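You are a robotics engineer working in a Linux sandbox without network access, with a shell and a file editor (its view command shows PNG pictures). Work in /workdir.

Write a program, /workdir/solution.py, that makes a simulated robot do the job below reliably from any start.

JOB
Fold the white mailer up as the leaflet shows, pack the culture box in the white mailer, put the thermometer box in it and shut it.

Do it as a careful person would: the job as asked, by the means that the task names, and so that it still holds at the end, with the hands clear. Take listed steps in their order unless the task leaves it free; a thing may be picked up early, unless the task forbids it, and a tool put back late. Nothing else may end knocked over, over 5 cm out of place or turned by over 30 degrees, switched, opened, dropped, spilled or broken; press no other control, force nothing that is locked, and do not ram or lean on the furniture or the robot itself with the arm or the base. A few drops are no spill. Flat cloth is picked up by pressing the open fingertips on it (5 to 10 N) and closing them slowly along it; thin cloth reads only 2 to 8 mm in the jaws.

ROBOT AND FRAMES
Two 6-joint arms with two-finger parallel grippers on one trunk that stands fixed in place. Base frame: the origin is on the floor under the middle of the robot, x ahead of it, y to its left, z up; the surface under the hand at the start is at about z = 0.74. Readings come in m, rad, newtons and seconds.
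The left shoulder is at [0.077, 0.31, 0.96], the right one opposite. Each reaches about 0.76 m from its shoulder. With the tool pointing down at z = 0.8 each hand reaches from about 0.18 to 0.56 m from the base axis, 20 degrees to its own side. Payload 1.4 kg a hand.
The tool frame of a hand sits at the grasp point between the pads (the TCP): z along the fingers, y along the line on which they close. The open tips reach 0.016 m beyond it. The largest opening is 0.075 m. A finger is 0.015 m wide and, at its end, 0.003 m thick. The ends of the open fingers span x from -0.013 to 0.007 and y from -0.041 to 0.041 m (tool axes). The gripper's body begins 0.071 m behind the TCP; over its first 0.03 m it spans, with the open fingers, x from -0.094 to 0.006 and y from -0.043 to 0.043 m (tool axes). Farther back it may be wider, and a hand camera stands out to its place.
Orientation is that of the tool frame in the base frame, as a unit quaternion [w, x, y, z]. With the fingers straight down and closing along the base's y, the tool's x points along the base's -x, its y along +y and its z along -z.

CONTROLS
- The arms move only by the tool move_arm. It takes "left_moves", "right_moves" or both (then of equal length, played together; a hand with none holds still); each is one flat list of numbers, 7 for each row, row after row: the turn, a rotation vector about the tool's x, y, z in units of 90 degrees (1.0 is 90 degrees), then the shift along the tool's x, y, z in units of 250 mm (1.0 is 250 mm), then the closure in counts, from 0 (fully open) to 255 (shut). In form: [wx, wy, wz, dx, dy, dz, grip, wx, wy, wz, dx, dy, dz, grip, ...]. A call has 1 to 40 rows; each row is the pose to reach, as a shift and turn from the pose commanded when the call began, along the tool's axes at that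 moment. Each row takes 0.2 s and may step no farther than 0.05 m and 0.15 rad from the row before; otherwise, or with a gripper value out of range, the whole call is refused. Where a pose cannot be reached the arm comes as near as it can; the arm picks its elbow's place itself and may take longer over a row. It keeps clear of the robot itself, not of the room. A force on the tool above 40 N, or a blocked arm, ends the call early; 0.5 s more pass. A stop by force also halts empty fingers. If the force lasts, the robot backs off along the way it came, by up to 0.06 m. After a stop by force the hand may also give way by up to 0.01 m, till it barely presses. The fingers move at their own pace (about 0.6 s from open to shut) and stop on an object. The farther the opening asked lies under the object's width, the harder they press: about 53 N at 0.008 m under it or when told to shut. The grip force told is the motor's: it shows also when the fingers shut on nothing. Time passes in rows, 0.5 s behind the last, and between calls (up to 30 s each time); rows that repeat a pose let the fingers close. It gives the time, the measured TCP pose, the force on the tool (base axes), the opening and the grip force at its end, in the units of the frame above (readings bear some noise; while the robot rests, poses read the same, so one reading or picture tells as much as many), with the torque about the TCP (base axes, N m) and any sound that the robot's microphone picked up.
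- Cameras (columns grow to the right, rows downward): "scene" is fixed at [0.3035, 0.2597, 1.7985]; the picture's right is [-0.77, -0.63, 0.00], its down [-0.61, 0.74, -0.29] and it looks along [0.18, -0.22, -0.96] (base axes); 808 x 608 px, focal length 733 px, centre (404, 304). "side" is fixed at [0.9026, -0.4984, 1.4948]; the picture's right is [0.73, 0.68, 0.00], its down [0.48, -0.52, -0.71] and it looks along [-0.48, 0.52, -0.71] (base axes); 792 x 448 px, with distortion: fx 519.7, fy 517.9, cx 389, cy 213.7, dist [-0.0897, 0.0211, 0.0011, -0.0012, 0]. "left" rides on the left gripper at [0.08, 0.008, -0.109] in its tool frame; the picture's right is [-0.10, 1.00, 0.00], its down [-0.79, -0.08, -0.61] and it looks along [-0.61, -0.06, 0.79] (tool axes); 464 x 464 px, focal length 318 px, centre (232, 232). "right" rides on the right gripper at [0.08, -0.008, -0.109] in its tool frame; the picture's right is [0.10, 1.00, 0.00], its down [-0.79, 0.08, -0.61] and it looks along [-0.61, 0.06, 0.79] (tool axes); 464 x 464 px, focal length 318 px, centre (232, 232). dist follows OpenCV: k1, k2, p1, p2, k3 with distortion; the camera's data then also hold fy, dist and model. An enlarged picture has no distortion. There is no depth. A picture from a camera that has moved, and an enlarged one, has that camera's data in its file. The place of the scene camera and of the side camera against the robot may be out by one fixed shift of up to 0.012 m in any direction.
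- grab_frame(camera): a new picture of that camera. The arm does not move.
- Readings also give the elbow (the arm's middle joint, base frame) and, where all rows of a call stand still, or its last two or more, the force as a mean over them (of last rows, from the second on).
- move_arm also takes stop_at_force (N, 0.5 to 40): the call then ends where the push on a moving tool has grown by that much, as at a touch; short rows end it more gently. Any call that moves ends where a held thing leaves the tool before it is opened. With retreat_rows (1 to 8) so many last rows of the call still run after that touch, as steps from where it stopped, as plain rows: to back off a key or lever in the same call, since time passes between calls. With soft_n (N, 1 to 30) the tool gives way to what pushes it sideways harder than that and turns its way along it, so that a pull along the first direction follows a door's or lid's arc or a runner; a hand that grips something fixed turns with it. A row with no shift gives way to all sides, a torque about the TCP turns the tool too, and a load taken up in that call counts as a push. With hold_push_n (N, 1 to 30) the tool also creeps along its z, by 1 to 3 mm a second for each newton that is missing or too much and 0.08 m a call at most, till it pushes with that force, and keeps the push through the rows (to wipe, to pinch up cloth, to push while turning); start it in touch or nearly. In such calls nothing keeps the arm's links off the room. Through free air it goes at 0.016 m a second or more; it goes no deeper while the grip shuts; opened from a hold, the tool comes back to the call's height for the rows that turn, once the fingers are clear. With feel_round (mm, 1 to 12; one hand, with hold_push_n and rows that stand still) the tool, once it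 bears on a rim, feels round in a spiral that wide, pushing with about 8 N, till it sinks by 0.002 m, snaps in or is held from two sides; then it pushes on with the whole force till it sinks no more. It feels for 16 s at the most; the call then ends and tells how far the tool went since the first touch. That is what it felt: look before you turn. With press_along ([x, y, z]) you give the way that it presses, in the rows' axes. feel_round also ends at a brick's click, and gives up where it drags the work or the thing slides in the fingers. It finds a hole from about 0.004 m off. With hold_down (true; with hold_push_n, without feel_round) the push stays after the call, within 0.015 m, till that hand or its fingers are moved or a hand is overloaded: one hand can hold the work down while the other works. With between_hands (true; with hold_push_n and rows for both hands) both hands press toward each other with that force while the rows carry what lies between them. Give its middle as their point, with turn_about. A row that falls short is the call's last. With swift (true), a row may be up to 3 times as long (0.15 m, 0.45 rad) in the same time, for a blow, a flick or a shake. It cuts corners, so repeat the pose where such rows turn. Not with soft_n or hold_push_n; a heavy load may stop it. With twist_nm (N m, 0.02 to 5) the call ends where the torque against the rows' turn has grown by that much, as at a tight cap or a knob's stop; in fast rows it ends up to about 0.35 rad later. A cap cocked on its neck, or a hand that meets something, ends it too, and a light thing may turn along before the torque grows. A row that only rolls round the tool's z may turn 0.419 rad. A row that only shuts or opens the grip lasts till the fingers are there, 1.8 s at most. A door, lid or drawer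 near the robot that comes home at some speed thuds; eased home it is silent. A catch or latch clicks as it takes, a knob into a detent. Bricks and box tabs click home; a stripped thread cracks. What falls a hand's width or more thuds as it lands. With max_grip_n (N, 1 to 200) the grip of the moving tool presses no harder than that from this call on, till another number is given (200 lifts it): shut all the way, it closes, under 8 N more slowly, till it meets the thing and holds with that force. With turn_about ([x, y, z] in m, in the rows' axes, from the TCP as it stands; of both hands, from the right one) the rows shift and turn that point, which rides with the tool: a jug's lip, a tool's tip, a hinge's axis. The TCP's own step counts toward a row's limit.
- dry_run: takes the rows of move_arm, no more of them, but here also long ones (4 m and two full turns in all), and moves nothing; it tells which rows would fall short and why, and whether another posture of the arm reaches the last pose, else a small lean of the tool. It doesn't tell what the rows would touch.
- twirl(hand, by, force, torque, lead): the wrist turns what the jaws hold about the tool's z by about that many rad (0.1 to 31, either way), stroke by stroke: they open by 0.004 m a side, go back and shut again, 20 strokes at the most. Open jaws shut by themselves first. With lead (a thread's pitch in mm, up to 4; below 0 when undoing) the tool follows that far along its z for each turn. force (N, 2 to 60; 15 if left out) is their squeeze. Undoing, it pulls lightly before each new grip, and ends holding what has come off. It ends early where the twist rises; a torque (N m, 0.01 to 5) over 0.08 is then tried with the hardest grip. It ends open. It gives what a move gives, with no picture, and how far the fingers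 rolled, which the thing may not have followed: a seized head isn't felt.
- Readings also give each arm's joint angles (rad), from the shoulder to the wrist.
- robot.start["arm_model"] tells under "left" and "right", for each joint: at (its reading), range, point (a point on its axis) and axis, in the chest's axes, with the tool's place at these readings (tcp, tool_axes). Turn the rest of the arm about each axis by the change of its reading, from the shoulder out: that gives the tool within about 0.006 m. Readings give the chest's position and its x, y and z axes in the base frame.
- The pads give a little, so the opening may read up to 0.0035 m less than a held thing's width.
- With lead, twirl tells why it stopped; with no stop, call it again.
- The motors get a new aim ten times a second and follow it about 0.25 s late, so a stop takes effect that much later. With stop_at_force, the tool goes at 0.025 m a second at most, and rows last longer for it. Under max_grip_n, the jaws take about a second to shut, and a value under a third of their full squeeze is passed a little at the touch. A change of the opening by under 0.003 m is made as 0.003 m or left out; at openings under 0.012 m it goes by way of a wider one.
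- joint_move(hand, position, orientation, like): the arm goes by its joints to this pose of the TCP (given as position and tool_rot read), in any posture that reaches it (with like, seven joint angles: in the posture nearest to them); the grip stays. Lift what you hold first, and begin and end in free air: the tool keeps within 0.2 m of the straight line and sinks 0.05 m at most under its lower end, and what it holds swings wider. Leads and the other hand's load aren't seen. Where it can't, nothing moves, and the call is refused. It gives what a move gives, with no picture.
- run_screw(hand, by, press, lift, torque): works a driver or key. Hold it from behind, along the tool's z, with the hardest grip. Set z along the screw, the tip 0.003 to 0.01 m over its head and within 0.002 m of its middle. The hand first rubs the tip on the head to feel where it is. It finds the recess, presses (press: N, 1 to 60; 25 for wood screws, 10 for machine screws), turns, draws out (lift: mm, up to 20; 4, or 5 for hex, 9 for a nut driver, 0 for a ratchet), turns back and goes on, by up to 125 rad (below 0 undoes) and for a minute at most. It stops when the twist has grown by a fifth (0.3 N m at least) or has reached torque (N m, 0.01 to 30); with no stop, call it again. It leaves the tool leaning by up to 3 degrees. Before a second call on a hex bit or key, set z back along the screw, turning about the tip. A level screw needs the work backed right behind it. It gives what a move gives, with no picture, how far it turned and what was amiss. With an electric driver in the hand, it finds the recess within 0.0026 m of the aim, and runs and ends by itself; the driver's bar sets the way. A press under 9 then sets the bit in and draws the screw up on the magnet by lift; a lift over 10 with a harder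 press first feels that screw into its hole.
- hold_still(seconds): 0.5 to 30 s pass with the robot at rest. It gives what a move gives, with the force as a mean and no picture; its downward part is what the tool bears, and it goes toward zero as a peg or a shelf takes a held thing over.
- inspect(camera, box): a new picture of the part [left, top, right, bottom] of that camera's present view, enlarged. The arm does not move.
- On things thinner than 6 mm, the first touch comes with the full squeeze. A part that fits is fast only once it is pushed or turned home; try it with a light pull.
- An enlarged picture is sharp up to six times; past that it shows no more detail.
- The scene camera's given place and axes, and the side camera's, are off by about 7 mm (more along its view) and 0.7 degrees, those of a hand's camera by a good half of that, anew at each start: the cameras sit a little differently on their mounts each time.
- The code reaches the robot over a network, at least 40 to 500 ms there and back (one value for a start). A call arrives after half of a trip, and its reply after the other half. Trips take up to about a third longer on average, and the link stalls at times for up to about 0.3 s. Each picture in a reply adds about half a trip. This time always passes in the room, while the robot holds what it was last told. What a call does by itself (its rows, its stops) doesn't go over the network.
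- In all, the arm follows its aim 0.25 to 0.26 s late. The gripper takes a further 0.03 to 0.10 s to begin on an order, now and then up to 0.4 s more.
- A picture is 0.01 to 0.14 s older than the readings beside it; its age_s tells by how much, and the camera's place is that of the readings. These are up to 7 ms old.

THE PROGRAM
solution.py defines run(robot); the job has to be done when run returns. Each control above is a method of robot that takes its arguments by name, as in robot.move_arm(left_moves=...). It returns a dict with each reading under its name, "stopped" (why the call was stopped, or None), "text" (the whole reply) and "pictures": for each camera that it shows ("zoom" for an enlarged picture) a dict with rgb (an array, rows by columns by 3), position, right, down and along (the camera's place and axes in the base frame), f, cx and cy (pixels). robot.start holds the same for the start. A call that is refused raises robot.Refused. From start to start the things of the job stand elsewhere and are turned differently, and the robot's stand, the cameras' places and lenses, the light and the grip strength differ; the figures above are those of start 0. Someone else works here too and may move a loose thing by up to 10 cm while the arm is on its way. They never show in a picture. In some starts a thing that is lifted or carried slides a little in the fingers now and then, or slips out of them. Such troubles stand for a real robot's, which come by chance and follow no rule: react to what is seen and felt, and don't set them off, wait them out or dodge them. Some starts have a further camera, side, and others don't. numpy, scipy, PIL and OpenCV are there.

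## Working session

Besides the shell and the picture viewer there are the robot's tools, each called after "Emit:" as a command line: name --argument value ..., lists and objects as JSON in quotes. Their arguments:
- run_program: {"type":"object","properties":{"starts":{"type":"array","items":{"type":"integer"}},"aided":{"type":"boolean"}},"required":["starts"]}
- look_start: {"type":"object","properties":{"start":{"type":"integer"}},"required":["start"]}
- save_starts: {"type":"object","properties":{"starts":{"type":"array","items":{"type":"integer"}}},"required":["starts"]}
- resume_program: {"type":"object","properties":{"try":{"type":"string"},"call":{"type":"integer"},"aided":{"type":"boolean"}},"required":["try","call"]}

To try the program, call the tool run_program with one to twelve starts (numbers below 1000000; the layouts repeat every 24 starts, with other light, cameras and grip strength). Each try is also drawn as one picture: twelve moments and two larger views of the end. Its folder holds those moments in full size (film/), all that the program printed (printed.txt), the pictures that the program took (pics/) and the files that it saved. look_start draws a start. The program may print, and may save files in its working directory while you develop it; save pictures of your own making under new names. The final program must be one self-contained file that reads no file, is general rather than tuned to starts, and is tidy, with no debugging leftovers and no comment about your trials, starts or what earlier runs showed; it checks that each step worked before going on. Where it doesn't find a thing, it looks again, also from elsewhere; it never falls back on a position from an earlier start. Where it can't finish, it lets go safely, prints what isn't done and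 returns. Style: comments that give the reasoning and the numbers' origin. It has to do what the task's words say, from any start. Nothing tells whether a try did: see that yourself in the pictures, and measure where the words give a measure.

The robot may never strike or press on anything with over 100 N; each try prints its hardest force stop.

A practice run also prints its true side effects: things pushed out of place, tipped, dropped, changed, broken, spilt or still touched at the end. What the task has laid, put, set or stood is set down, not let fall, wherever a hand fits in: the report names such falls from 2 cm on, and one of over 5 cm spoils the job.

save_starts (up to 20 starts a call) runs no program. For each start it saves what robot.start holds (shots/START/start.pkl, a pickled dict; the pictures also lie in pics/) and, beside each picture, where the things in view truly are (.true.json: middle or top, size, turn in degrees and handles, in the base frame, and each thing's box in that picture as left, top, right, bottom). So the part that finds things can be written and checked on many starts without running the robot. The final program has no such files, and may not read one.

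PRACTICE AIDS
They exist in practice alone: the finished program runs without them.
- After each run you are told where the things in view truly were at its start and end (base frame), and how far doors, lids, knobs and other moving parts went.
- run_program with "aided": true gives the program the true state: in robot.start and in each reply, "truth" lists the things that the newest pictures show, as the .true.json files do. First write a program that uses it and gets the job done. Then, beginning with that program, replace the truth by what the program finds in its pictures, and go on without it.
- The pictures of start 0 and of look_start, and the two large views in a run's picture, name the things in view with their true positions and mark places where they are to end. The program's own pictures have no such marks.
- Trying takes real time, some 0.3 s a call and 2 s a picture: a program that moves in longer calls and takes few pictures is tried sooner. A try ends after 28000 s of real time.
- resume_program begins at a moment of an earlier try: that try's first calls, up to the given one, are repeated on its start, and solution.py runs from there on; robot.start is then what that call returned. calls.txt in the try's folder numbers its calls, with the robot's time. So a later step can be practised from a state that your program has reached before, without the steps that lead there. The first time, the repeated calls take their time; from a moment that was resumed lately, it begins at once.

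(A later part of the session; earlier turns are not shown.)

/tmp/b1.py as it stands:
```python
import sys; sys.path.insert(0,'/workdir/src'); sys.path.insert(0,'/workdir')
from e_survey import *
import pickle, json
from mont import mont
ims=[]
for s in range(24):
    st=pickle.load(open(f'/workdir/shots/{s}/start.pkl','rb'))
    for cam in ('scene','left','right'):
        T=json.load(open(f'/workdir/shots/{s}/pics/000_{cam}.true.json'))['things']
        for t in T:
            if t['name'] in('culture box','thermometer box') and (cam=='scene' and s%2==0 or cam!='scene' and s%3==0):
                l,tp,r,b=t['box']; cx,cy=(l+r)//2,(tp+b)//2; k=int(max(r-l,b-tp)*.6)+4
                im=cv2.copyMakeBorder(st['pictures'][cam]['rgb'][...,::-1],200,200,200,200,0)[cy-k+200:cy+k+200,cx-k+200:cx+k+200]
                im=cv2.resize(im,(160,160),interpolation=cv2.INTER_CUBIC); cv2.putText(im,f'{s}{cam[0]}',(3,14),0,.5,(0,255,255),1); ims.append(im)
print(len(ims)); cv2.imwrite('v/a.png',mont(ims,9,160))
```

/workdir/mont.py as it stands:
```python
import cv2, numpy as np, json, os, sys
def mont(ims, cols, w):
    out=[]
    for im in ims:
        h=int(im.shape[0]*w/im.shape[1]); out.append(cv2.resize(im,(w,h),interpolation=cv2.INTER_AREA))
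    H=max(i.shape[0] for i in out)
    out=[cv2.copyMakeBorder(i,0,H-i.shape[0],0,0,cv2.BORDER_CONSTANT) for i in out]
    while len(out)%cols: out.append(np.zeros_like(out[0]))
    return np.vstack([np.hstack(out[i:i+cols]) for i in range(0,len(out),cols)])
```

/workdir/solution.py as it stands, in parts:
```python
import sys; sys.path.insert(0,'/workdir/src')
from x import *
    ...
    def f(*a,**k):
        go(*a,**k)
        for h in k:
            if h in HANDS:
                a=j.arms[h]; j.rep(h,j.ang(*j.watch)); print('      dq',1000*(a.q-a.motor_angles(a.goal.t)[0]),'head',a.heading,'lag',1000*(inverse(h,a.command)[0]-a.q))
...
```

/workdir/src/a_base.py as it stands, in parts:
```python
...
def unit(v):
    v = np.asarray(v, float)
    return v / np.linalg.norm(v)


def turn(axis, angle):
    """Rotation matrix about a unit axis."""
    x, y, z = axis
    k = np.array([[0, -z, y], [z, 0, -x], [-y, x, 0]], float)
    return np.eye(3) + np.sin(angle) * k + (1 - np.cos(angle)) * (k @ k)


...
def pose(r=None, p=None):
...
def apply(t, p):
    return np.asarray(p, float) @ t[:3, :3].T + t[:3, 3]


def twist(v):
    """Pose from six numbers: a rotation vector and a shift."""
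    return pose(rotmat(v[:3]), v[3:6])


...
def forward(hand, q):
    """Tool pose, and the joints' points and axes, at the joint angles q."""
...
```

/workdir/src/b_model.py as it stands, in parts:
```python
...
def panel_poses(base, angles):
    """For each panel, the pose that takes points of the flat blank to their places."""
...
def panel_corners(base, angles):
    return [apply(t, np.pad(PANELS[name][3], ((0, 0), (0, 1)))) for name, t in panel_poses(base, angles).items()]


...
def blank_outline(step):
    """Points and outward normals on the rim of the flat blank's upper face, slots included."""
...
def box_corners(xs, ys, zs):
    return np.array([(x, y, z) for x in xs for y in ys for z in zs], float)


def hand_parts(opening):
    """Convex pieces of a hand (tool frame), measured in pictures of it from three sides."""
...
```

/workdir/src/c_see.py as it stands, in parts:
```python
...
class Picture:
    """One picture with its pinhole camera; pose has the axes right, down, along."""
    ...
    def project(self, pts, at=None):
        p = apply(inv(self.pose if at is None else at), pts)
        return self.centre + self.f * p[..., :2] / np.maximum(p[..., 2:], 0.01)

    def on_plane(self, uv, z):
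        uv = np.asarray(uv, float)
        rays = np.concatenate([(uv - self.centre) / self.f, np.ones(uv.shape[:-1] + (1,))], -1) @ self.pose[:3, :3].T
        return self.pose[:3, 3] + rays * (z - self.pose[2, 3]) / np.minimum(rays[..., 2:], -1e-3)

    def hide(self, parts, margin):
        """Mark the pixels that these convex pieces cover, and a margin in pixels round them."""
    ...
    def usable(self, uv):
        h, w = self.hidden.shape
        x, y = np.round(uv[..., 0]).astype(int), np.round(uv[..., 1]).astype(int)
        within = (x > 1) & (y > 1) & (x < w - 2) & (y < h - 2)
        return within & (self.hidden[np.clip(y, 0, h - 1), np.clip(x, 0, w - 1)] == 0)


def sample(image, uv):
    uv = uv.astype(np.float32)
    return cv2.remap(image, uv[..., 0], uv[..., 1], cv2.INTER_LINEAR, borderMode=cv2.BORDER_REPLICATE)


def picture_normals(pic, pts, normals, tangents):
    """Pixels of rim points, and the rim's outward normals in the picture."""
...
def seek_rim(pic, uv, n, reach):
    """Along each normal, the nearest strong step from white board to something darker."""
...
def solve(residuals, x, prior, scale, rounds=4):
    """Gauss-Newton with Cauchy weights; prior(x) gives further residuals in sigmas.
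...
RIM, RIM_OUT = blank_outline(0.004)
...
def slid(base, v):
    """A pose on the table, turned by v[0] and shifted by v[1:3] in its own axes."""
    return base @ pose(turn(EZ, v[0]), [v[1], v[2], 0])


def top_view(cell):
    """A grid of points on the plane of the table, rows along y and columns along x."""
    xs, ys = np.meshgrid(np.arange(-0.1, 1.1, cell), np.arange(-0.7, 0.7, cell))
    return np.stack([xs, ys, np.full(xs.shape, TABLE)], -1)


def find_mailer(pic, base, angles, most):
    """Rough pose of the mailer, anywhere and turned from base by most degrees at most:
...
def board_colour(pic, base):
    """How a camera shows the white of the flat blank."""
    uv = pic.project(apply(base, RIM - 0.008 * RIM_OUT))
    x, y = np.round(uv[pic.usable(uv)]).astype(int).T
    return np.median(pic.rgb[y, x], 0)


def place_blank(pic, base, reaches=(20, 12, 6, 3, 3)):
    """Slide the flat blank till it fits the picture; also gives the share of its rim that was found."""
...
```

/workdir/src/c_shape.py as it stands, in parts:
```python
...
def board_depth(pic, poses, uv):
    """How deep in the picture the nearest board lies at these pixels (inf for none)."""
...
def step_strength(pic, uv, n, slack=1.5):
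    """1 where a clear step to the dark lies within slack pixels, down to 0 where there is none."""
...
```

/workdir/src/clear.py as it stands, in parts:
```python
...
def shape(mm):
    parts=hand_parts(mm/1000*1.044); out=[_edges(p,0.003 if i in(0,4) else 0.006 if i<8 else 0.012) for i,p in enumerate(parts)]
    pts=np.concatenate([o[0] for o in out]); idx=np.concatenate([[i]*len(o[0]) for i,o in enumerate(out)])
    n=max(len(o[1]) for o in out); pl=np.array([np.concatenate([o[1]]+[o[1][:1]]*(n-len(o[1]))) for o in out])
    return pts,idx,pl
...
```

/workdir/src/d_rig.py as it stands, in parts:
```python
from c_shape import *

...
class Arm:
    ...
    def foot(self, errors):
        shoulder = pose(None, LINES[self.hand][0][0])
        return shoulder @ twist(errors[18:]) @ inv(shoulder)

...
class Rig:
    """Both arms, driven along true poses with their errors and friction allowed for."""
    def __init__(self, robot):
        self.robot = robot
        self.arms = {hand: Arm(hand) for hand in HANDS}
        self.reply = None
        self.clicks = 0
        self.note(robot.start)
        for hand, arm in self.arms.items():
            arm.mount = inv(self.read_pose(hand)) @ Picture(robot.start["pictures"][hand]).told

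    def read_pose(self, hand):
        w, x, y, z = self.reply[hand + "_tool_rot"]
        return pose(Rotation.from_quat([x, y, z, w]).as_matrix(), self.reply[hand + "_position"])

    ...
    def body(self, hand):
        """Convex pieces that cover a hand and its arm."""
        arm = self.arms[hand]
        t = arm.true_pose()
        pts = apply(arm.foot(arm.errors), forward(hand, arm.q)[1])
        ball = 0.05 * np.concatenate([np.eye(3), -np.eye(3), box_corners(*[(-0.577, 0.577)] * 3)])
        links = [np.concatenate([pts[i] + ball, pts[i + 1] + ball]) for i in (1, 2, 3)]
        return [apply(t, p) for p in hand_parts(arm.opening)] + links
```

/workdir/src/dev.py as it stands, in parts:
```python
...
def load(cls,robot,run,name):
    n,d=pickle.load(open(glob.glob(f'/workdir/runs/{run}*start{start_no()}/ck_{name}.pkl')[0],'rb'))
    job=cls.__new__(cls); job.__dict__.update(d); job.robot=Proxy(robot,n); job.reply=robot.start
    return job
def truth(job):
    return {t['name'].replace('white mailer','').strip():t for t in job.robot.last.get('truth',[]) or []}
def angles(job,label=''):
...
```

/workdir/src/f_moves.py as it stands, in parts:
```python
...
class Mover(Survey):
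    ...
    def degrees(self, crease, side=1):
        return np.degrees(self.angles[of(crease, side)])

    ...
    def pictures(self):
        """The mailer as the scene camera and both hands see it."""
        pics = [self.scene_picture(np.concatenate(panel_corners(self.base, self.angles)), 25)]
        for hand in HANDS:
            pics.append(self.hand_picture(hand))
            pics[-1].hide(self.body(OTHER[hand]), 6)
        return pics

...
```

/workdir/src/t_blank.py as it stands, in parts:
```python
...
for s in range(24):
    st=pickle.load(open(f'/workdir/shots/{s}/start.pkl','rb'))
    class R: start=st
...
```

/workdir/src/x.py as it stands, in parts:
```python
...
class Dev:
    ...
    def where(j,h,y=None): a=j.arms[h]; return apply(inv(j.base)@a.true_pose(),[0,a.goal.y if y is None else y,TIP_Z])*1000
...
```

View /workdir/v/a.png

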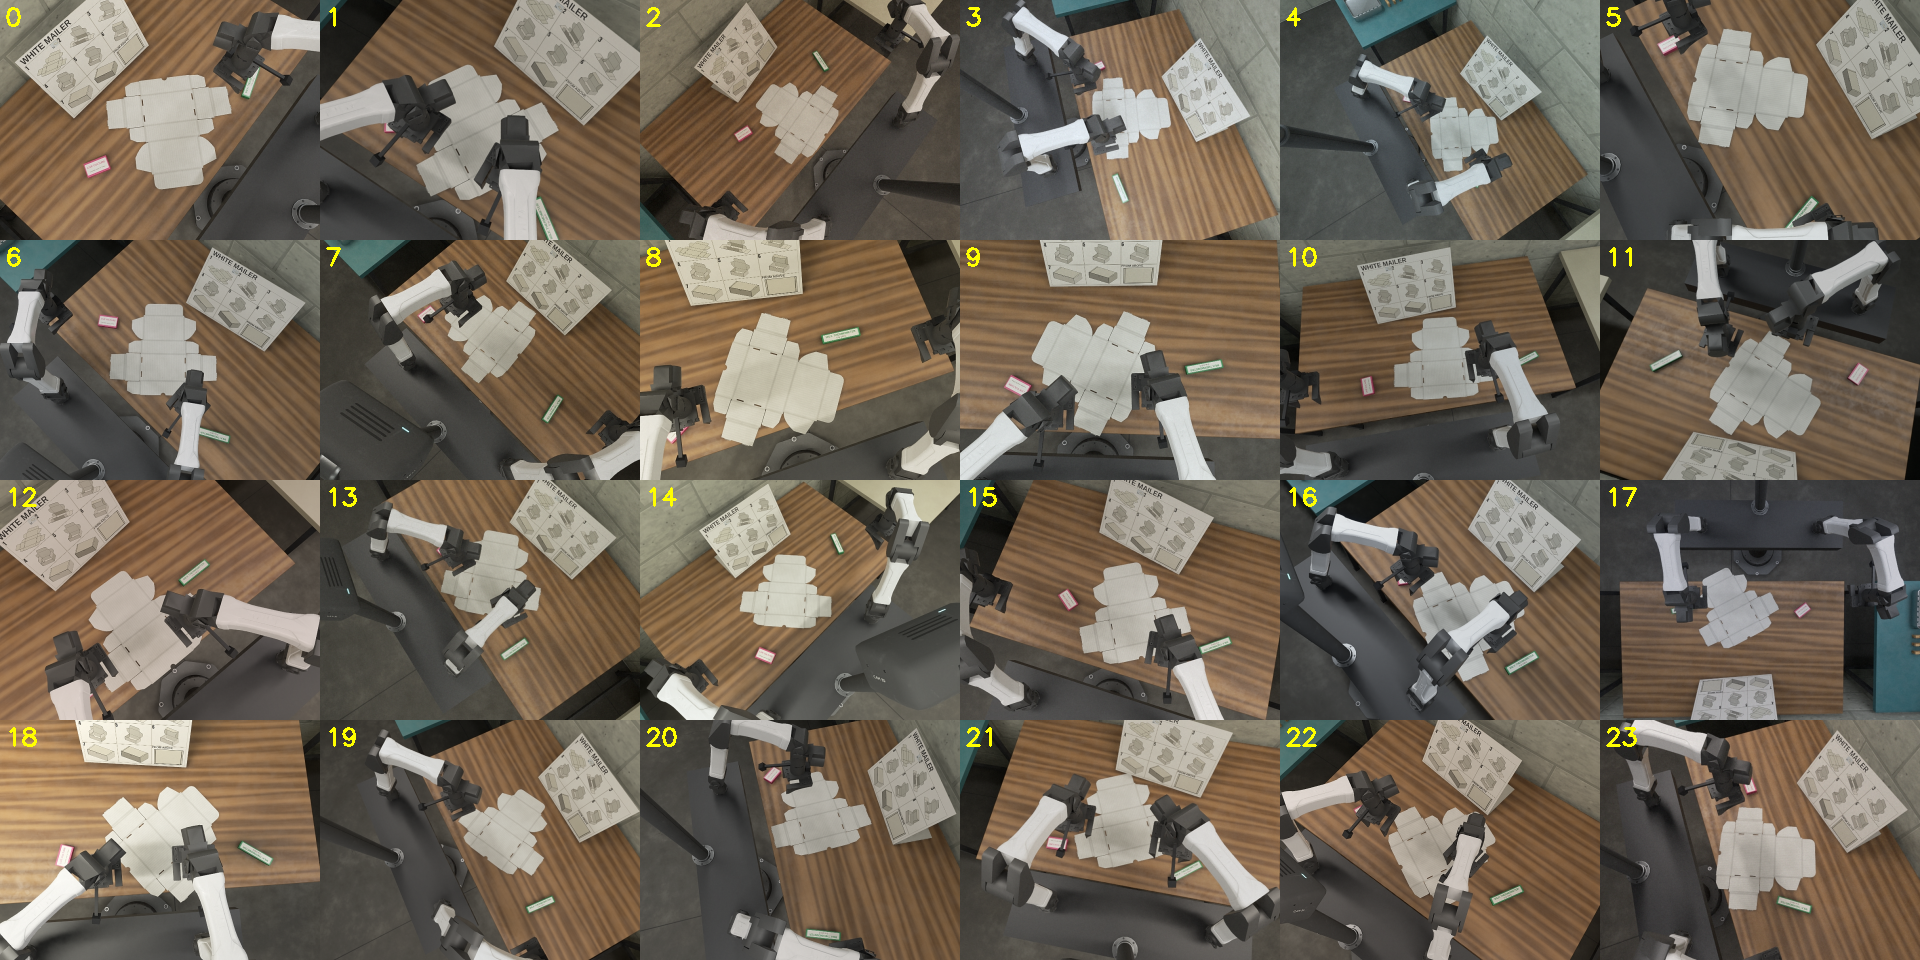

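```bash
cd /workdir && sed -i "s/if t\['name'\] in('culture box','thermometer box') and/if 'box' in t and t['name'] in('culture box','thermometer box') and/" /tmp/b1.py && python /tmp/b1.py
```

```text
39
```

View /workdir/v/a.png

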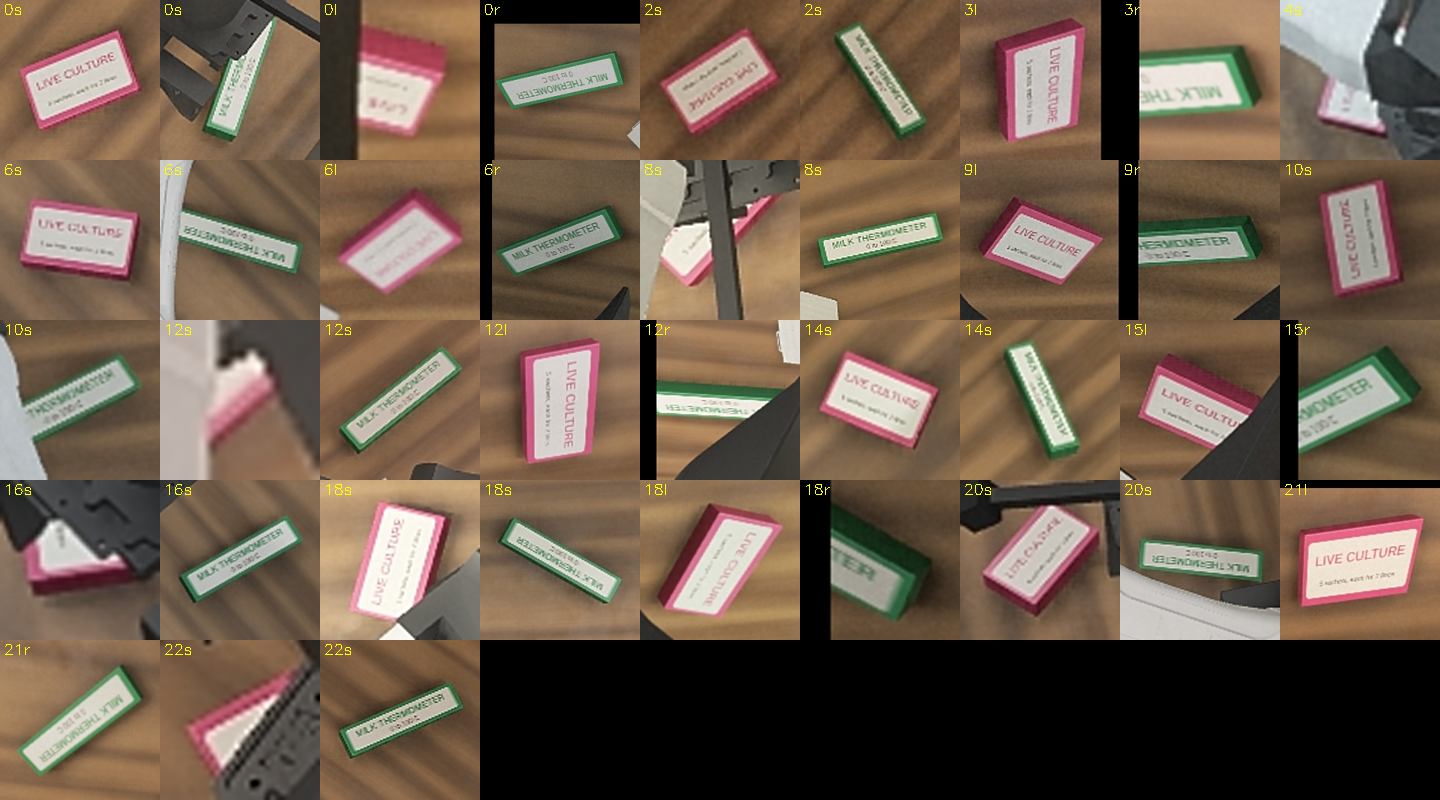

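```bash
cd /workdir/src && cat > c_things.py <<'EOF'
from c_shape import *

# --------------------------------------------------------------- the boxes
# A box's frame lies in its middle, x along its length. Sizes (m) were measured in pictures.
CULTURE, THERMOMETER = "culture box", "thermometer box"
SIZES = {CULTURE: np.array([0.085, 0.052, 0.018]), THERMOMETER: np.array([0.14, 0.032, 0.018])}
# Which of a twist's six numbers are free: for a box that lies flat, and for one between the pads.
LYING, HELD = [2, 3, 4], [1, 3, 4, 5]


def corners_of(name, t):
    return apply(t, box_corners(*[(-s / 2, s / 2) for s in SIZES[name]]))


def tinted(pic, name, white):
    """A copy of a picture that is bright where it shows a box's colour. Pink is the only colour
    here with more blue than green, and the box's green the only one with less of both red and blue."""
    r, g, b = np.moveaxis(np.log(cv2.GaussianBlur(pic.rgb.astype(np.float32), (0, 0), 0.8) / white + 0.04), -1, 0)
    strength = np.minimum(r - g - 0.15, 2.5 * (b - g + 0.12)) if name == CULTURE else np.minimum(g - r + 0.1, 2.5 * (g - b - 0.04))
    view = copy.copy(pic)
    view.blue = (200 * np.clip(strength / 0.45, 0, 1)).astype(np.float32)
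    return view


def box_outline(pic, name, t, mailer):
    """Points on a box's outline that the mailer does not hide, their pixels, and the outward normals there."""
    corners = corners_of(name, t)
    ring = corners[cv2.convexHull(pic.project(corners).astype(np.float32), returnPoints=False).ravel()]
    pts, tangents = [], []
    for a, b in zip(ring, np.roll(ring, -1, 0)):
        n = int(np.linalg.norm(b - a) / 0.004)
        pts += [a + (b - a) * (i + 0.5) / n for i in range(n)]
        tangents += [unit(b - a)] * n
    pts = np.array(pts)
    uv, n = picture_normals(pic, pts, pts - t[:3, 3], np.array(tangents))
    shown = pic.usable(uv) & (board_depth(pic, mailer, uv) > apply(inv(pic.pose), pts)[:, 2] - 0.006)
    return pts[shown], uv[shown], n[shown]


def fit_box(views, name, t, mailer, free=LYING, reaches=(0.02, 0.012, 0.006, 0.003, 0.003)):
    """Move a box till its outline fits the tinted views; each reach is in m. Returns its pose,
    the length of outline (m) that was found, and the share which that is of the part in view."""
    def moved(v):
        full = np.zeros(6)
        full[free] = v
        return t @ twist(full)

    sigma = np.array([0.3] * 3 + [0.02] * 3)[free]
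    for reach in reaches:
        found = []
        for view in views:
            pts, uv, n = box_outline(view, name, t, mailer)
            if len(pts) > 5:
                pixel = np.linalg.norm(t[:3, 3] - view.pose[:3, 3]) / view.f
                seen, ok = seek_rim(view, uv, n, int(np.clip(reach / pixel, 2, 40)))
                found.append((view, pts[ok], seen[ok], n[ok], pixel))
        if sum(len(f[1]) for f in found) < 8:
            return t, 0.0, 0.0
        x, _ = solve(lambda v: np.concatenate([pixel * np.sum((view.project(apply(moved(v) @ inv(t), pts)) - seen) * n, 1)
                                               for view, pts, seen, n, pixel in found]),
                     np.zeros(len(free)), lambda v: v / sigma, reach / 3, 3)
        t = moved(x)
    strength = np.concatenate([step_strength(view, *box_outline(view, name, t, mailer)[1:], max(1.5, 0.0015 / pixel))
                               for view, *_, pixel in found])
    return t, 0.004 * strength.sum(), strength.sum() / max(1, len(strength))


def seek_box(view, name, mailer):
    """The best fit of a box, lying at the table's height, to any patch of its colour in a tinted view."""
    size = SIZES[name]
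    mask = ((view.blue > 70) & (view.hidden == 0)).astype(np.uint8)
    count, labels = cv2.connectedComponents(cv2.dilate(mask, np.ones((9, 9), np.uint8)))
    best = (None, 0.0, 0.0)
    for label in np.argsort(-np.bincount(labels[mask > 0], minlength=count))[:4]:
        uv = np.argwhere((labels == label) & (mask > 0))[:, ::-1]
        if len(uv) < 25:
            continue
        middle, sides, angle = cv2.minAreaRect(view.on_plane(uv, TABLE + 0.7 * size[2])[:, :2].astype(np.float32))
        if not 0.02 < max(sides) < size[0] + 0.06:
            continue
        for k in (0, 1):
            # Part of the box may be hidden, at either end.
            t, short = pose(turn(EZ, np.radians(angle + 90 * k)), [*middle, TABLE + size[2] / 2]), size[0] - sides[k]
            for shift in (0,) if short < 0.015 else (-short / 2, short / 2):
                if sides[1 - k] < size[1] + 0.035:
                    fit = fit_box([view], name, slid(t, [0, shift, 0]), mailer)
                    best = max(best, fit, key=lambda f: f[1] * f[2] ** 2)
    return best
EOF
sed -i 's/^from c_shape import \*/from c_things import */' d_rig.py
cat > /tmp/b2.py <<'EOF'
import sys; sys.path.insert(0,'/workdir/src'); sys.path.insert(0,'/workdir')
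from e_survey import *
import pickle, json, time
from mont import mont
ims=[]; out=[]
for s in range(24):
    st=pickle.load(open(f'/workdir/shots/{s}/start.pkl','rb'))
    class R: start=st
    g=Rig(R); TT={}
    for cam in st['pictures']:
        TT.update({t['name']:t for t in json.load(open(f'/workdir/shots/{s}/pics/000_{cam}.true.json'))['things']})
    m=TT['white mailer']; B=pose(turn(EZ,np.radians(m['yaw'])),[*m['centre'][:2],TABLE]); M=np.array(list(panel_poses(B,{}).values()))
    line=f'{s}:'
    for cam in ('scene','left','right'):
        pic=Picture(st['pictures'][cam])
        if cam=='scene':
            for h in HANDS: pic.hide(g.body(h),4)
        else: pic.hide([apply(g.read_pose(cam),p) for p in hand_parts(.075)[:9]],6)
        uv=pic.project(apply(B,RIM-.02*RIM_OUT))
        if pic.usable(uv).sum()<10: continue
        x,y=np.round(uv[pic.usable(uv)]).astype(int).T; c=pic.rgb[y,x]; c=c[c[:,2]>.8*np.percentile(c[:,2],90)]; white=np.median(c,0)
        for name in SIZES:
            t0=time.time(); v=tinted(pic,name,white); t,L,sh=seek_box(v,name,M)
            if name not in TT: continue
            tr=pose(turn(EZ,np.radians(TT[name]['yaw'])),TT[name]['centre']); vis=len(box_outline(pic,name,tr,M)[0])*4
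            if t is None: line+=f' {cam[0]}{name[0]}:none/{vis}' if vis>60 else ''; continue
            e=(t[:2,3]-tr[:2,3])*1000; a=(np.degrees(np.arctan2(t[1,0],t[0,0]))-TT[name]['yaw']+90)%180-90
            line+=f' {cam[0]}{name[0]}:{e[0]:.0f},{e[1]:.0f},{a:.0f}|{L*1000:.0f}/{vis},{sh:.2f}'
            u=pic.project(t[:3,3]); k=int(.085*pic.f/np.linalg.norm(pic.pose[:3,3]-t[:3,3])); cx,cy=u.astype(int)
            if sh<.8 and 0<cx<pic.rgb.shape[1] and 0<cy<pic.rgb.shape[0]:
                a_=cv2.copyMakeBorder(np.maximum(pic.rgb[...,::-1]//2,v.blue[...,None].astype(np.uint8)),300,300,300,300,0)[cy-k+300:cy+k+300,cx-k+300:cx+k+300]; im=cv2.resize(a_,(200,200))
                for p in box_outline(pic,name,t,M)[1]: cv2.circle(im,tuple(((p-[cx-k,cy-k]+.5)*100/k).astype(int)),1,(0,0,255),-1)
                cv2.putText(im,f'{s}{cam[0]}{name[0]} {sh:.2f}',(3,14),0,.5,(0,255,255),1); ims.append(im)
    print(line)
print(len(ims)); ims and cv2.imwrite('/workdir/v/a.png',mont(ims[:32],8,200))
EOF
time python /tmp/b2.py
```

```text
0: sc:-13,-1,1|296/304,1.00 st:-9,-8,1|200/176,1.00 lc:-30,16,2|128/116,0.97 rt:8,-3,1|376/360,1.00
1: st:-7,-8,-1|152/168,1.00 lc:-1,-19,2|292/296,0.99 rt:12,8,-2|324/300,0.99
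2: sc:-1,-4,-0|296/304,1.00 st:-3,-4,-0|376/360,1.00 rt:-5,-15,7|40/4,1.00
3: sc:26,-4,-3|159/188,0.60 st:24,-2,0|340/376,1.00 lc:-7,-3,1|296/300,1.00 rt:7,-12,3|176/196,1.00
4: st:407,1012,30|314/0,0.87 lc:2,-8,-1|220/192,1.00 rt:-5,3,2|340/336,1.00
5: sc:-5,-10,-0|168/160,1.00 st:-6,-7,-1|112/144,1.00 lc:-3,0,0|228/240,1.00
6: sc:-29,6,-0|296/296,1.00 st:-28,10,-1|196/244,1.00 lc:10,28,3|296/268,1.00 rt:1,14,-2|335/324,0.91
7: st:7,0,-0|376/368,1.00 lc:4,14,-88|120/136,1.00
8: st:-5,-13,0|372/360,1.00 lc:-9,-5,4|296/304,1.00 rt:5,-353,-44|115/156,0.78
9: sc:21,32,-1|252/212,0.85 st:16,30,-1|344/348,1.00 lc:3,1,-1|304/304,1.00 rt:-18,-9,-3|224/260,1.00
10: sc:-8,-0,-1|304/304,1.00 st:-1,-12,-1|196/184,1.00 rt:-2,0,1|168/172,1.00
11: sc:20,18,-0|304/304,1.00 st:9,17,-0|368/364,1.00 rt:-1,13,3|152/100,1.00
12: st:3,2,-0|364/372,1.00 lc:4,-9,3|296/304,1.00 rt:-6,-40,-1|172/188,1.00
13: st:-3,12,-1|368/376,1.00 lc:-7,-1,2|304/304,1.00 rt:30,4,6|376/292,1.00
14: sc:9,14,2|304/304,1.00 st:12,18,1|360/360,1.00 lc:-4,-6,2|112/128,1.00 rt:-10,-7,5|368/360,1.00
15: sc:-3,-11,-1|304/304,1.00 st:-9,-3,-1|272/264,1.00 lc:12,22,-1|176/232,1.00 rt:-21,-11,-6|204/264,1.00
16: sc:3,-22,-16|56/40,1.00 st:-8,-13,-1|364/376,1.00 lc:12,-4,-2|296/304,1.00 rt:24,2,-1|220/284,1.00
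17: sc:-2,-13,0|300/300,1.00 st:-12,-21,13|60/44,0.94 rt:-3,3,-1|324/316,1.00
18: sc:15,-1,1|252/224,0.98 st:25,-3,1|364/368,1.00 lc:9,-19,-0|296/280,1.00 rt:-7,12,2|112/92,1.00
19: st:16,-12,1|368/372,1.00 lc:-4,-10,1|304/296,1.00 rt:-9,7,-0|144/200,1.00
20: sc:-30,28,88|60/112,1.00 st:-3,14,0|212/132,1.00 lc:none/80
21: st:21,-33,0|101/76,0.84 lc:-11,-7,-1|304/304,1.00 rt:1,20,1|356/368,0.99
22: st:14,14,1|372/376,1.00 lc:14,33,-7|175/304,0.74 rt:24,11,6|368/312,1.00
23: sc:15,8,-1|232/300,0.77 st:13,1,-0|364/372,1.00 lc:24,-18,-5|152/236,1.00 rt:25,-13,3|100/116,1.00
4
real	0m5.057s
user	0m4.503s
sys	0m0.479s
```

```bash
cd /workdir && sed -i 's/if sh<.8 and/if (sh<.9) and/' /tmp/b2.py && python /tmp/b2.py | tail -1
```

```text
7
```

View /workdir/v/a.png

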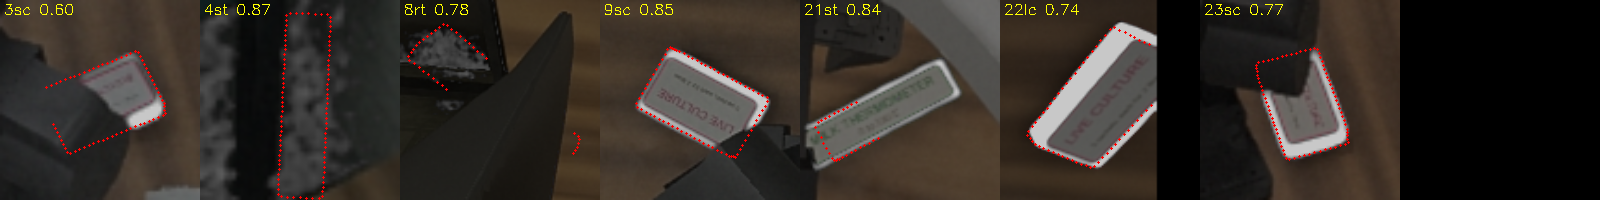

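```bash
cd /workdir/src && python - <<'EOF'
s=open('c_things.py').read()
a=s.index('def tinted('); b=s.index('def box_outline')
s=s[:a]+'''def hues(pic, white):
    """Logarithms of red, green and blue against the board's white; the offset quiets the grain in the dark."""
    return np.moveaxis(np.log(cv2.GaussianBlur(pic.rgb.astype(np.float32), (0, 0), 0.8) / white + 0.1), -1, 0)


def tinted(pic, name, white):
    """A copy of a picture that is bright where it shows a box's colour. Pink is the only colour here
    with much red and more blue than green, and the box's green the only one with little of both."""
    r, g, b = hues(pic, white)
    strength = np.minimum(r - g - 0.15, 2.5 * (b - g + 0.08)) if name == CULTURE else np.minimum(g - r, 2.5 * (g - b - 0.05))
    view = copy.copy(pic)
    view.blue = (200 * np.clip(strength / 0.4, 0, 1)).astype(np.float32)
    return view


'''+s[b:]
s+='''

# --------------------------------------------------------------- the table
class Table:
    """A map of the table: where its wood reaches, and what stands on it beyond the job's things."""

    CELL = 0.005

    def __init__(self, views, covered):
        """views are (picture, white) pairs; covered are the outlines of things that lie on the table."""
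        self.grid = top_view(self.CELL)
        wood, seen = np.zeros((2, *self.grid.shape[:2]), bool)
        for pic, white in views:
            uv = pic.project(self.grid)
            r, g, b = (sample(channel.astype(np.float32), uv) for channel in hues(pic, white))
            known = pic.usable(uv) & (apply(inv(pic.pose), self.grid)[..., 2] > 0.1)
            wood |= known & (r - b > 0.25) & (g - b > 0.07) & (r - g > 0.08)
            seen |= known
        things = self.drawn(covered)
        wood = cv2.morphologyEx(wood.astype(np.uint8), cv2.MORPH_OPEN, np.ones((5, 5), np.uint8))
        # The table is the wood that lies round the things, and it has no bays.
        labels = cv2.connectedComponents(wood | cv2.dilate(things, np.ones((7, 7), np.uint8)))[1]
        mine = np.isin(labels, labels[things > 0]) & (wood > 0)
        top = self.drawn([self.grid[mine]])
        other = seen & (wood == 0) & (cv2.dilate(things, np.ones((7, 7), np.uint8)) == 0) & (self.grid[..., 0] > 0.55)
        other = cv2.morphologyEx(other.astype(np.uint8), cv2.MORPH_OPEN, np.ones((5, 5), np.uint8))
        self.inset, self.room = self.distances(top), self.distances(1 - other)
        ahead = np.abs(self.grid[..., 1]) < 0.25
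        self.near = self.grid[..., 0][ahead & (top > 0)].min()
        self.far = self.grid[..., 0][(np.abs(self.grid[..., 1]) < 0.35) & (other > 0)].min(initial=1.0)

    def cells(self, pts):
        return np.clip(np.round((pts[..., :2] - self.grid[0, 0, :2]) / self.CELL), 0,
                       np.array(self.grid.shape[1::-1]) - 1).astype(np.int32)

    def drawn(self, outlines):
        mask = np.zeros(self.grid.shape[:2], np.uint8)
        for outline in outlines:
            cv2.fillConvexPoly(mask, cv2.convexHull(self.cells(outline)), 1)
        return mask

    def distances(self, mask):
        return self.CELL * cv2.distanceTransform(mask, cv2.DIST_L2, 5)

    def read(self, field, pts):
        cells = self.cells(pts)
        return field[cells[..., 1], cells[..., 0]]
'''
open('c_things.py','w').write(s)
EOF
python /tmp/b2.py | awk '{print substr($0,1,150)}' | sed -n '4,5p;9p;11p;20,25p'
cat > /tmp/b3.py <<'EOF'
import sys; sys.path.insert(0,'/workdir/src'); sys.path.insert(0,'/workdir')
from e_survey import *
import pickle, json, time
from mont import mont
ims=[]; W={}
for s in range(24):
    st=pickle.load(open(f'/workdir/shots/{s}/start.pkl','rb'))
    class R: start=st
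    g=Rig(R); TT={}
    for cam in st['pictures']:
        TT.update({t['name']:t for t in json.load(open(f'/workdir/shots/{s}/pics/000_{cam}.true.json'))['things']})
    pic=Picture(st['pictures']['scene'])
    for h in HANDS: pic.hide(g.body(h),12)
    B=place_blank(pic,find_mailer(pic,pose(None,[.45,0,TABLE]),{},180))[0]; white=board_colour(pic,B)
    m=TT['white mailer']; off=np.r_[B[:2,3]-m['centre'][:2],0]
    boxes={n:pose(turn(EZ,np.radians(TT[n]['yaw'])),TT[n]['centre']+off) for n in SIZES if n in TT}
    t0=time.time(); T=Table([(pic,white)],panel_corners(B,{})+[corners_of(n,t) for n,t in boxes.items()])
    im=np.stack([sample(pic.rgb[...,k].astype(np.float32),pic.project(T.grid)) for k in (2,1,0)],-1)*pic.usable(pic.project(T.grid))[...,None]
    im[T.inset==0]*=.5; im[T.room==0]=.5*im[T.room==0]+[0,0,127]; im[(T.inset>0)&(T.inset<.008)]=(0,255,0)
    im=np.ascontiguousarray(im.astype(np.uint8).transpose(1,0,2)[::-1,::-1]); cv2.putText(im,f'{s} {T.near:.3f} {T.far:.3f}',(3,14),0,.55,(0,255,255),2); ims.append(im)
    W[s]=(B,boxes,T,off)
pickle.dump(W,open('/tmp/worlds.pkl','wb'))
cv2.imwrite('/workdir/v/a.png',mont(ims,6,280))
EOF
python /tmp/b3.py
```

```text
3: sc:25,-5,-2|158/188,0.61 st:24,-2,0|336/376,1.00 lc:-6,-3,1|304/300,1.00 rt:7,-12,3|176/196,1.00
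4: lc:2,-8,-0|224/192,1.00 rt:-4,3,2|340/336,1.00
8: st:-5,-13,0|376/360,1.00 lc:-8,-5,4|304/304,1.00 rt:-13,26,-29|102/156,0.34
10: sc:-8,-0,-0|304/304,1.00 st:-2,-11,-0|200/184,1.00 rt:-2,-1,1|168/172,1.00
19: st:16,-12,0|360/372,1.00 lc:-3,-10,0|300/296,1.00 rt:-9,8,-0|144/200,1.00
20: sc:-30,29,88|56/112,1.00 st:-4,14,1|208/132,1.00 lc:none/80
21: st:23,-33,1|98/76,0.82 lc:-11,-6,-1|304/304,1.00 rt:2,19,2|362/368,0.98
22: st:14,14,1|368/376,1.00 lc:14,34,-7|196/304,0.81 rt:24,10,6|376/312,1.00
23: sc:14,9,-0|233/300,0.77 st:13,1,0|376/372,1.00 lc:24,-19,-5|152/236,1.00 rt:25,-11,2|92/116,1.00
7
```

View /workdir/v/a.png

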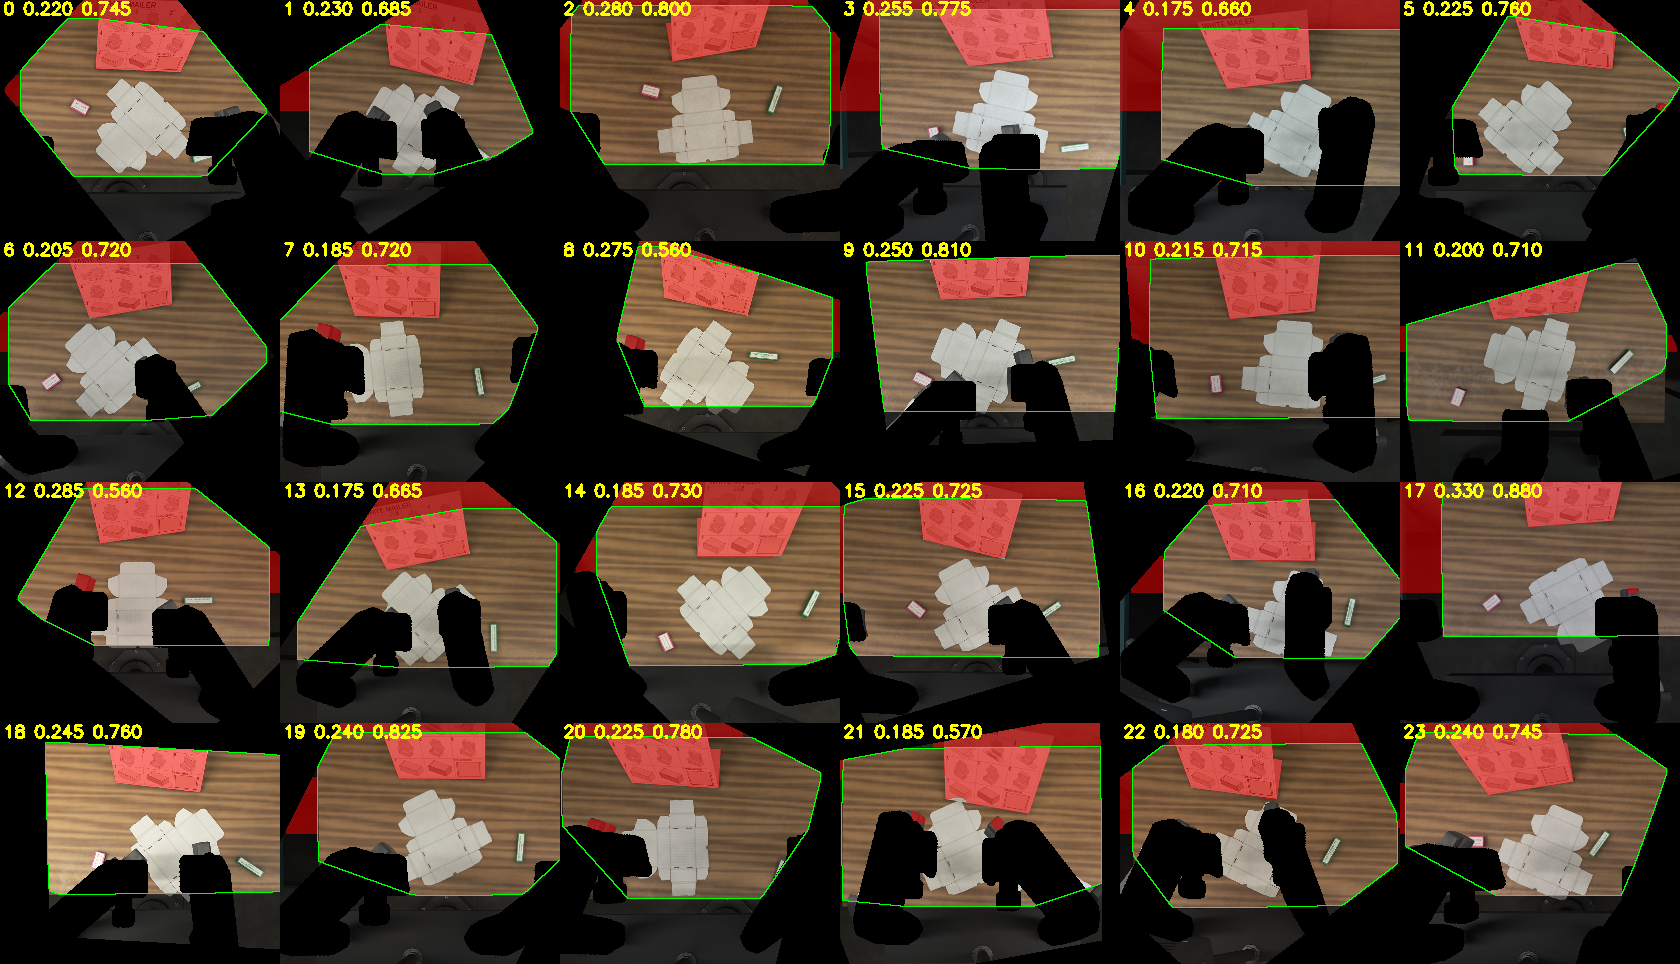

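```bash
cd /workdir/src && python - <<'EOF'
s=open('d_rig.py').read()
s=s.replace('''        pts = apply(arm.foot(arm.errors), forward(hand, arm.q)[1])
        ball = 0.05 * np.concatenate([np.eye(3), -np.eye(3), box_corners(*[(-0.577, 0.577)] * 3)])
        links = [np.concatenate([pts[i] + ball, pts[i + 1] + ball]) for i in (1, 2, 3)]
''','''        _, pts, axes = forward(hand, arm.q)
        # The fifth joint's motor stands out ahead of the wrist.
        pts[5] += 0.07 * SIDE[hand] * axes[4]
        pts = apply(arm.foot(arm.errors), pts)
        ball = 0.05 * np.concatenate([np.eye(3), -np.eye(3), box_corners(*[(-0.577, 0.577)] * 3)])
        links = [np.concatenate([pts[i] + ball, pts[j] + ball]) for i, j in ((1, 2), (2, 3), (3, 5), (4, 5))]
''')
open('d_rig.py','w').write(s)
EOF
cat > i_plan.py <<'EOF'
from h_lid import *

# ------------------------------------------------ pushing the blank into place
# The flat blank cannot be gripped, and a finger pressed on it slips; so it is pushed by its edges.
# It slides slowly, so a push f at r from its centroid moves it along f and turns it by r x f / RHO^2.
# Poses on the table are complex numbers here: a place and a heading of length 1.
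CENTROID, RHO = 0.07j, 0.17
TRAVELS = np.array([3, 6, 10, 15, 22, 32, 45, 62, 82, 105, 130, 160, 195]) / 1000
# A fingertip is about 5 mm in radius, and is set down this far off the edge.
TIP_RADIUS, RUN_UP = 0.005, 0.012
SHOULDERS = {hand: 0.06 + 0.3j * SIDE[hand] for hand in HANDS}


def flat(pts):
    return pts[..., 0] + 1j * pts[..., 1]


def on_table(z):
    return np.stack([np.real(z), np.imag(z), np.full(np.shape(z), TABLE)], -1)


def make_pushes():
    """All pushes, in the frame of the blank before them: where the fingertip is set down and, for
    each of TRAVELS, the blank's place and heading, and the tip's place and way."""
    # Straight pieces of the outline with room for a finger: (x, y in mm, outward normal in degrees).
    edges = [(28, -124.7, -90), (75, -124.7, -90), (118, -121.5, -87), (157.9, -92, 0), (190, -58, -87), (220, -56.6, -87),
             (238, -32.4, 0), (234.9, 0, 0), (238, 32.4, 0), (220, 56.6, 87), (190, 58, 87), (157.9, 92, 0),
             (139, 166.5, -32), (146.5, 199, 0), (125, 226.8, 70), (87.6, 266, 0), (45, 302, 90)]
    edges += [(-x, y, 180 - a) for x, y, a in edges]
    # Friction on the edge holds up to 26 degrees off its normal; half of that is left for errors.
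    x, y, a, slant = np.array([(*edge, slant) for edge in edges for slant in (-13, 0, 13)]).T[..., None]
    normal = np.exp(1j * np.radians(a))
    touch, force = (x + 1j * y) / 1000, -normal * np.exp(1j * np.radians(slant))
    spin = (np.conj(touch - CENTROID) * force).imag / RHO ** 2 + 1e-6
    way = force + 1j * spin * (touch - CENTROID)
    heading = np.exp(1j * spin * TRAVELS / np.abs(way))
    place = (CENTROID + 1j * force / spin) * (1 - heading)
    tip = touch + TIP_RADIUS * normal
    return tip + RUN_UP * normal, place, heading, place + heading * tip, heading * way / np.abs(way)


PUSH_START, PUSH_PLACE, PUSH_HEADING, PUSH_TIP, PUSH_WAY = make_pushes()
SPARSE_RIM = flat(blank_outline(0.045)[0])
SPARSE_RIM = SPARSE_RIM[(np.abs(SPARSE_RIM.real) > 0.135) | (np.abs(SPARSE_RIM.imag - 0.06) > 0.16)]


def in_place(place, heading, goal, slack=1.0):
    """Whether the blank lies where the folds have room: 7 mm along x, 12 mm across, 3 degrees."""
    off = place - goal
    return (np.abs(off.real) < 0.007 * slack) & (np.abs(off.imag) < 0.012 * slack) & (np.abs(np.angle(1j * heading)) < 0.052 * slack)


def plan_pushes(table, room, place, heading, goal, width=120):
    """Beam search for the fewest pushes that bring the blank to goal with its lid straight ahead.
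    room is the map of distances to obstacles. Each push is (hand, number, travel's number, place, heading)."""
    def clearance(places, headings):
        rim = places[..., None] + headings[..., None] * SPARSE_RIM
        # The robot's stand begins behind x = 0.08.
        return np.minimum(table.read(room, on_table(rim)), rim.real - 0.08).min(-1)

    wanted = min(0.025, *clearance(np.array([place, goal]), np.array([heading, -1j]))) - 0.003
    places, headings, plans, nearest = np.array([place]), np.array([heading]), [[]], (np.inf, [])
    for _ in range(7):
        p, h = places[:, None, None], headings[:, None, None]
        tips, ways = p + h * np.concatenate([PUSH_START, PUSH_TIP], 1), h * np.concatenate([PUSH_WAY[:, :1], PUSH_WAY], 1)
        pts = on_table(tips)
        free = (table.read(table.inset, pts) > 0.015) & (table.read(room, pts) > 0.04) & (tips.real > 0.21)
        radii = []
        for shoulder in SHOULDERS.values():
            # Far out the fingers have to slant outwards; pushed that way, their tip would dig in.
            r = np.abs(tips - shoulder)
            outwards = (ways * np.conj(tips - shoulder)).real / r
            radii.append(np.maximum.accumulate(np.where((r > 0.19) & (r < np.where(outwards > 0.3, 0.47, 0.57)), r, np.inf), 2))
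        free = np.logical_and.accumulate(free & np.isfinite(np.min(radii, 0)), 2)[..., 1:]
        after, turned = p + h * PUSH_PLACE, h * PUSH_HEADING
        free[free] = (clearance(after[free], turned[free]) > wanted) & (
            table.read(table.inset, on_table(after[free] + turned[free] * CENTROID)) > 0.07)
        found = np.argwhere(np.logical_and.accumulate(free, 2))
        if not len(found):
            break
        after, turned = after[tuple(found.T)], turned[tuple(found.T)]
        off, angle = after - goal + CENTROID * (turned + 1j), np.angle(1j * turned)
        distance = np.hypot(np.abs(off), 1.3 * RHO * angle)
        # Of poses that are much alike only the best goes on, so that detours get their turn.
        grain = 2.0 ** np.round(np.log2(0.004 + distance / 8))
        cells = np.round(np.c_[off.real, off.imag, RHO * angle] / grain[:, None]) @ [1, 1e3, 1e6] + grain
        order = np.argsort(distance)
        order = order[np.sort(np.unique(cells[order], return_index=True)[1])[:width]]
        plans = [plans[i] + [(HANDS[int(radii[1][i, k, j + 1] < radii[0][i, k, j + 1])], k, j, places[i], headings[i])]
                 for i, k, j in found[order]]
        places, headings = after[order], turned[order]
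        done = np.flatnonzero(in_place(places, headings, goal, 0.7))
        if len(done):
            return plans[done[0]]
        nearest = min(nearest, (distance.min() + 0.003 * len(plans[0]), plans[0]), key=lambda c: c[0])
    return nearest[1]
EOF
cat > /tmp/q1.py <<'EOF'
import sys; sys.path.insert(0,'/workdir/src'); sys.path.insert(0,'/workdir')
from i_plan import *
import pickle,time
W=pickle.load(open('/tmp/worlds.pkl','rb')); rng=np.random.default_rng(int(sys.argv[1]) if len(sys.argv)>1 else 0)
print(len(SPARSE_RIM))
for s,(B,boxes,T,off) in W.items():
    g=T.grid; far={7:.72,8:.79,12:.84,20:.78,21:.665}.get(s,T.far)
    T.inset=np.clip(np.minimum(g[...,0]-T.near,.5-np.abs(g[...,1])),0,9)
    ob=(T.room==0)&(g[...,0]>=far-.001)&(np.abs(g[...,1])<.35); T.room=T.distances((~ob).astype(np.uint8))
    goal=min(.385,far-.32); goal=max(goal,min(T.near+.06,.39),.335)
    p,h=flat(B[:3,3]),flat(B[:3,0]); rho=rng.uniform(.14,.19); c=CENTROID+rng.normal()*.01+1j*rng.normal()*.01; log=''; t0=time.time(); line=f'{s} {p.real:.2f},{p.imag:.2f},{np.degrees(np.angle(h)):.0f} goal {goal:.3f}:'
    for n in range(14):
        if in_place(p,h,goal): break
        plan=plan_pushes(T,T.room,p,h,goal)
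        if not plan: log+=' NONE'; break
        hand,k,j,_,_=plan[0]; log+=f' {hand[0]}{TRAVELS[j]*1000:.0f}/{len(plan)}'
        tips=p+h*np.r_[(PUSH_TIP[k,0]-PUSH_PLACE[k,0])/PUSH_HEADING[k,0],PUSH_TIP[k,:j+1]]; r0=(tips[0]-p)/h
        path=np.interp(np.linspace(0,max(0,TRAVELS[j]+rng.normal()*.002),60),np.r_[0,TRAVELS[:j+1],TRAVELS[j]+.01],np.r_[tips,tips[-1]+.01*h*PUSH_WAY[k,j]])
        for d in np.diff(path):
            r=h*(r0-c); w=(np.conj(r)*d).imag/(rho**2+abs(r)**2); cw=p+h*c+d-1j*w*r; h*=np.exp(1j*w); p=cw-h*c
    print(line,log,f'({(time.time()-t0)/max(n,1):.1f}s)')
EOF
time python /tmp/q1.py
```

```text
61
0 0.51,-0.04,47 goal 0.385:  r195/6 l195/5 l195/4 r195/3 r160/2 l32/1 (0.8s)
1 0.44,-0.03,-31 goal 0.365:  r130/3 r195/3 l195/2 (0.4s)
2 0.42,-0.03,-84 goal 0.385:  r32/2 r62/2 l32/1 (0.2s)
3 0.44,-0.10,-102 goal 0.385:  l130/2 r105/2 r82/2 l62/1 (0.3s)
4 0.38,-0.15,-118 goal 0.340:  r130/3 r32/2 r130/1 (0.3s)
5 0.42,0.09,-131 goal 0.385:  l105/2 l160/1 (0.2s)
6 0.42,0.11,-47 goal 0.385:  r195/3 l195/2 l45/2 r32/1 (0.3s)
7 0.46,0.11,6 goal 0.385:  l195/4 r195/3 l105/2 l105/2 l62/1 (0.4s)
8 0.48,0.02,145 goal 0.385:  l195/6 r160/5 r195/3 r160/2 l160/2 r15/1 (0.4s)
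9 0.48,-0.06,-22 goal 0.385:  r195/3 l130/2 r160/1 (0.3s)
10 0.40,-0.15,-95 goal 0.385:  r195/2 l82/1 (0.2s)
11 0.48,-0.03,-17 goal 0.385:  l195/5 l160/4 r195/3 r130/2 l15/1 (0.6s)
12 0.40,0.01,-90 goal 0.385:  r22/2 l22/1 (0.1s)
13 0.39,-0.08,-45 goal 0.345:  r160/3 l160/2 r45/1 (0.4s)
14 0.42,-0.08,-138 goal 0.385:  l160/4 r195/3 r160/2 l45/1 (0.5s)
15 0.42,-0.01,-62 goal 0.385:  r130/2 l45/1 (0.2s)
16 0.35,-0.15,-108 goal 0.385:  r82/3 r130/2 (0.5s)
17 0.55,-0.13,118 goal 0.390:  l195/7 r105/6 r160/5 r195/4 r160/3 l82/2 r82/1 (0.4s)
18 0.42,-0.14,-141 goal 0.385:  l160/3 r160/2 r160/2 l22/1 (0.3s)
19 0.46,-0.13,-64 goal 0.385:  r160/2 r32/1 l6/1 (0.1s)
20 0.48,0.08,1 goal 0.385:  l195/4 l195/3 r45/2 r160/1 (0.4s)
21 0.41,0.05,-66 goal 0.345:  r195/3 l160/2 l15/1 (0.2s)
22 0.40,0.02,-116 goal 0.385:  l105/2 r62/1 (0.2s)
23 0.38,-0.03,-113 goal 0.385:  l82/2 r82/2 r105/2 l62/1 (0.3s)
real	0m33.123s
user	0m24.126s
sys	0m6.125s
```

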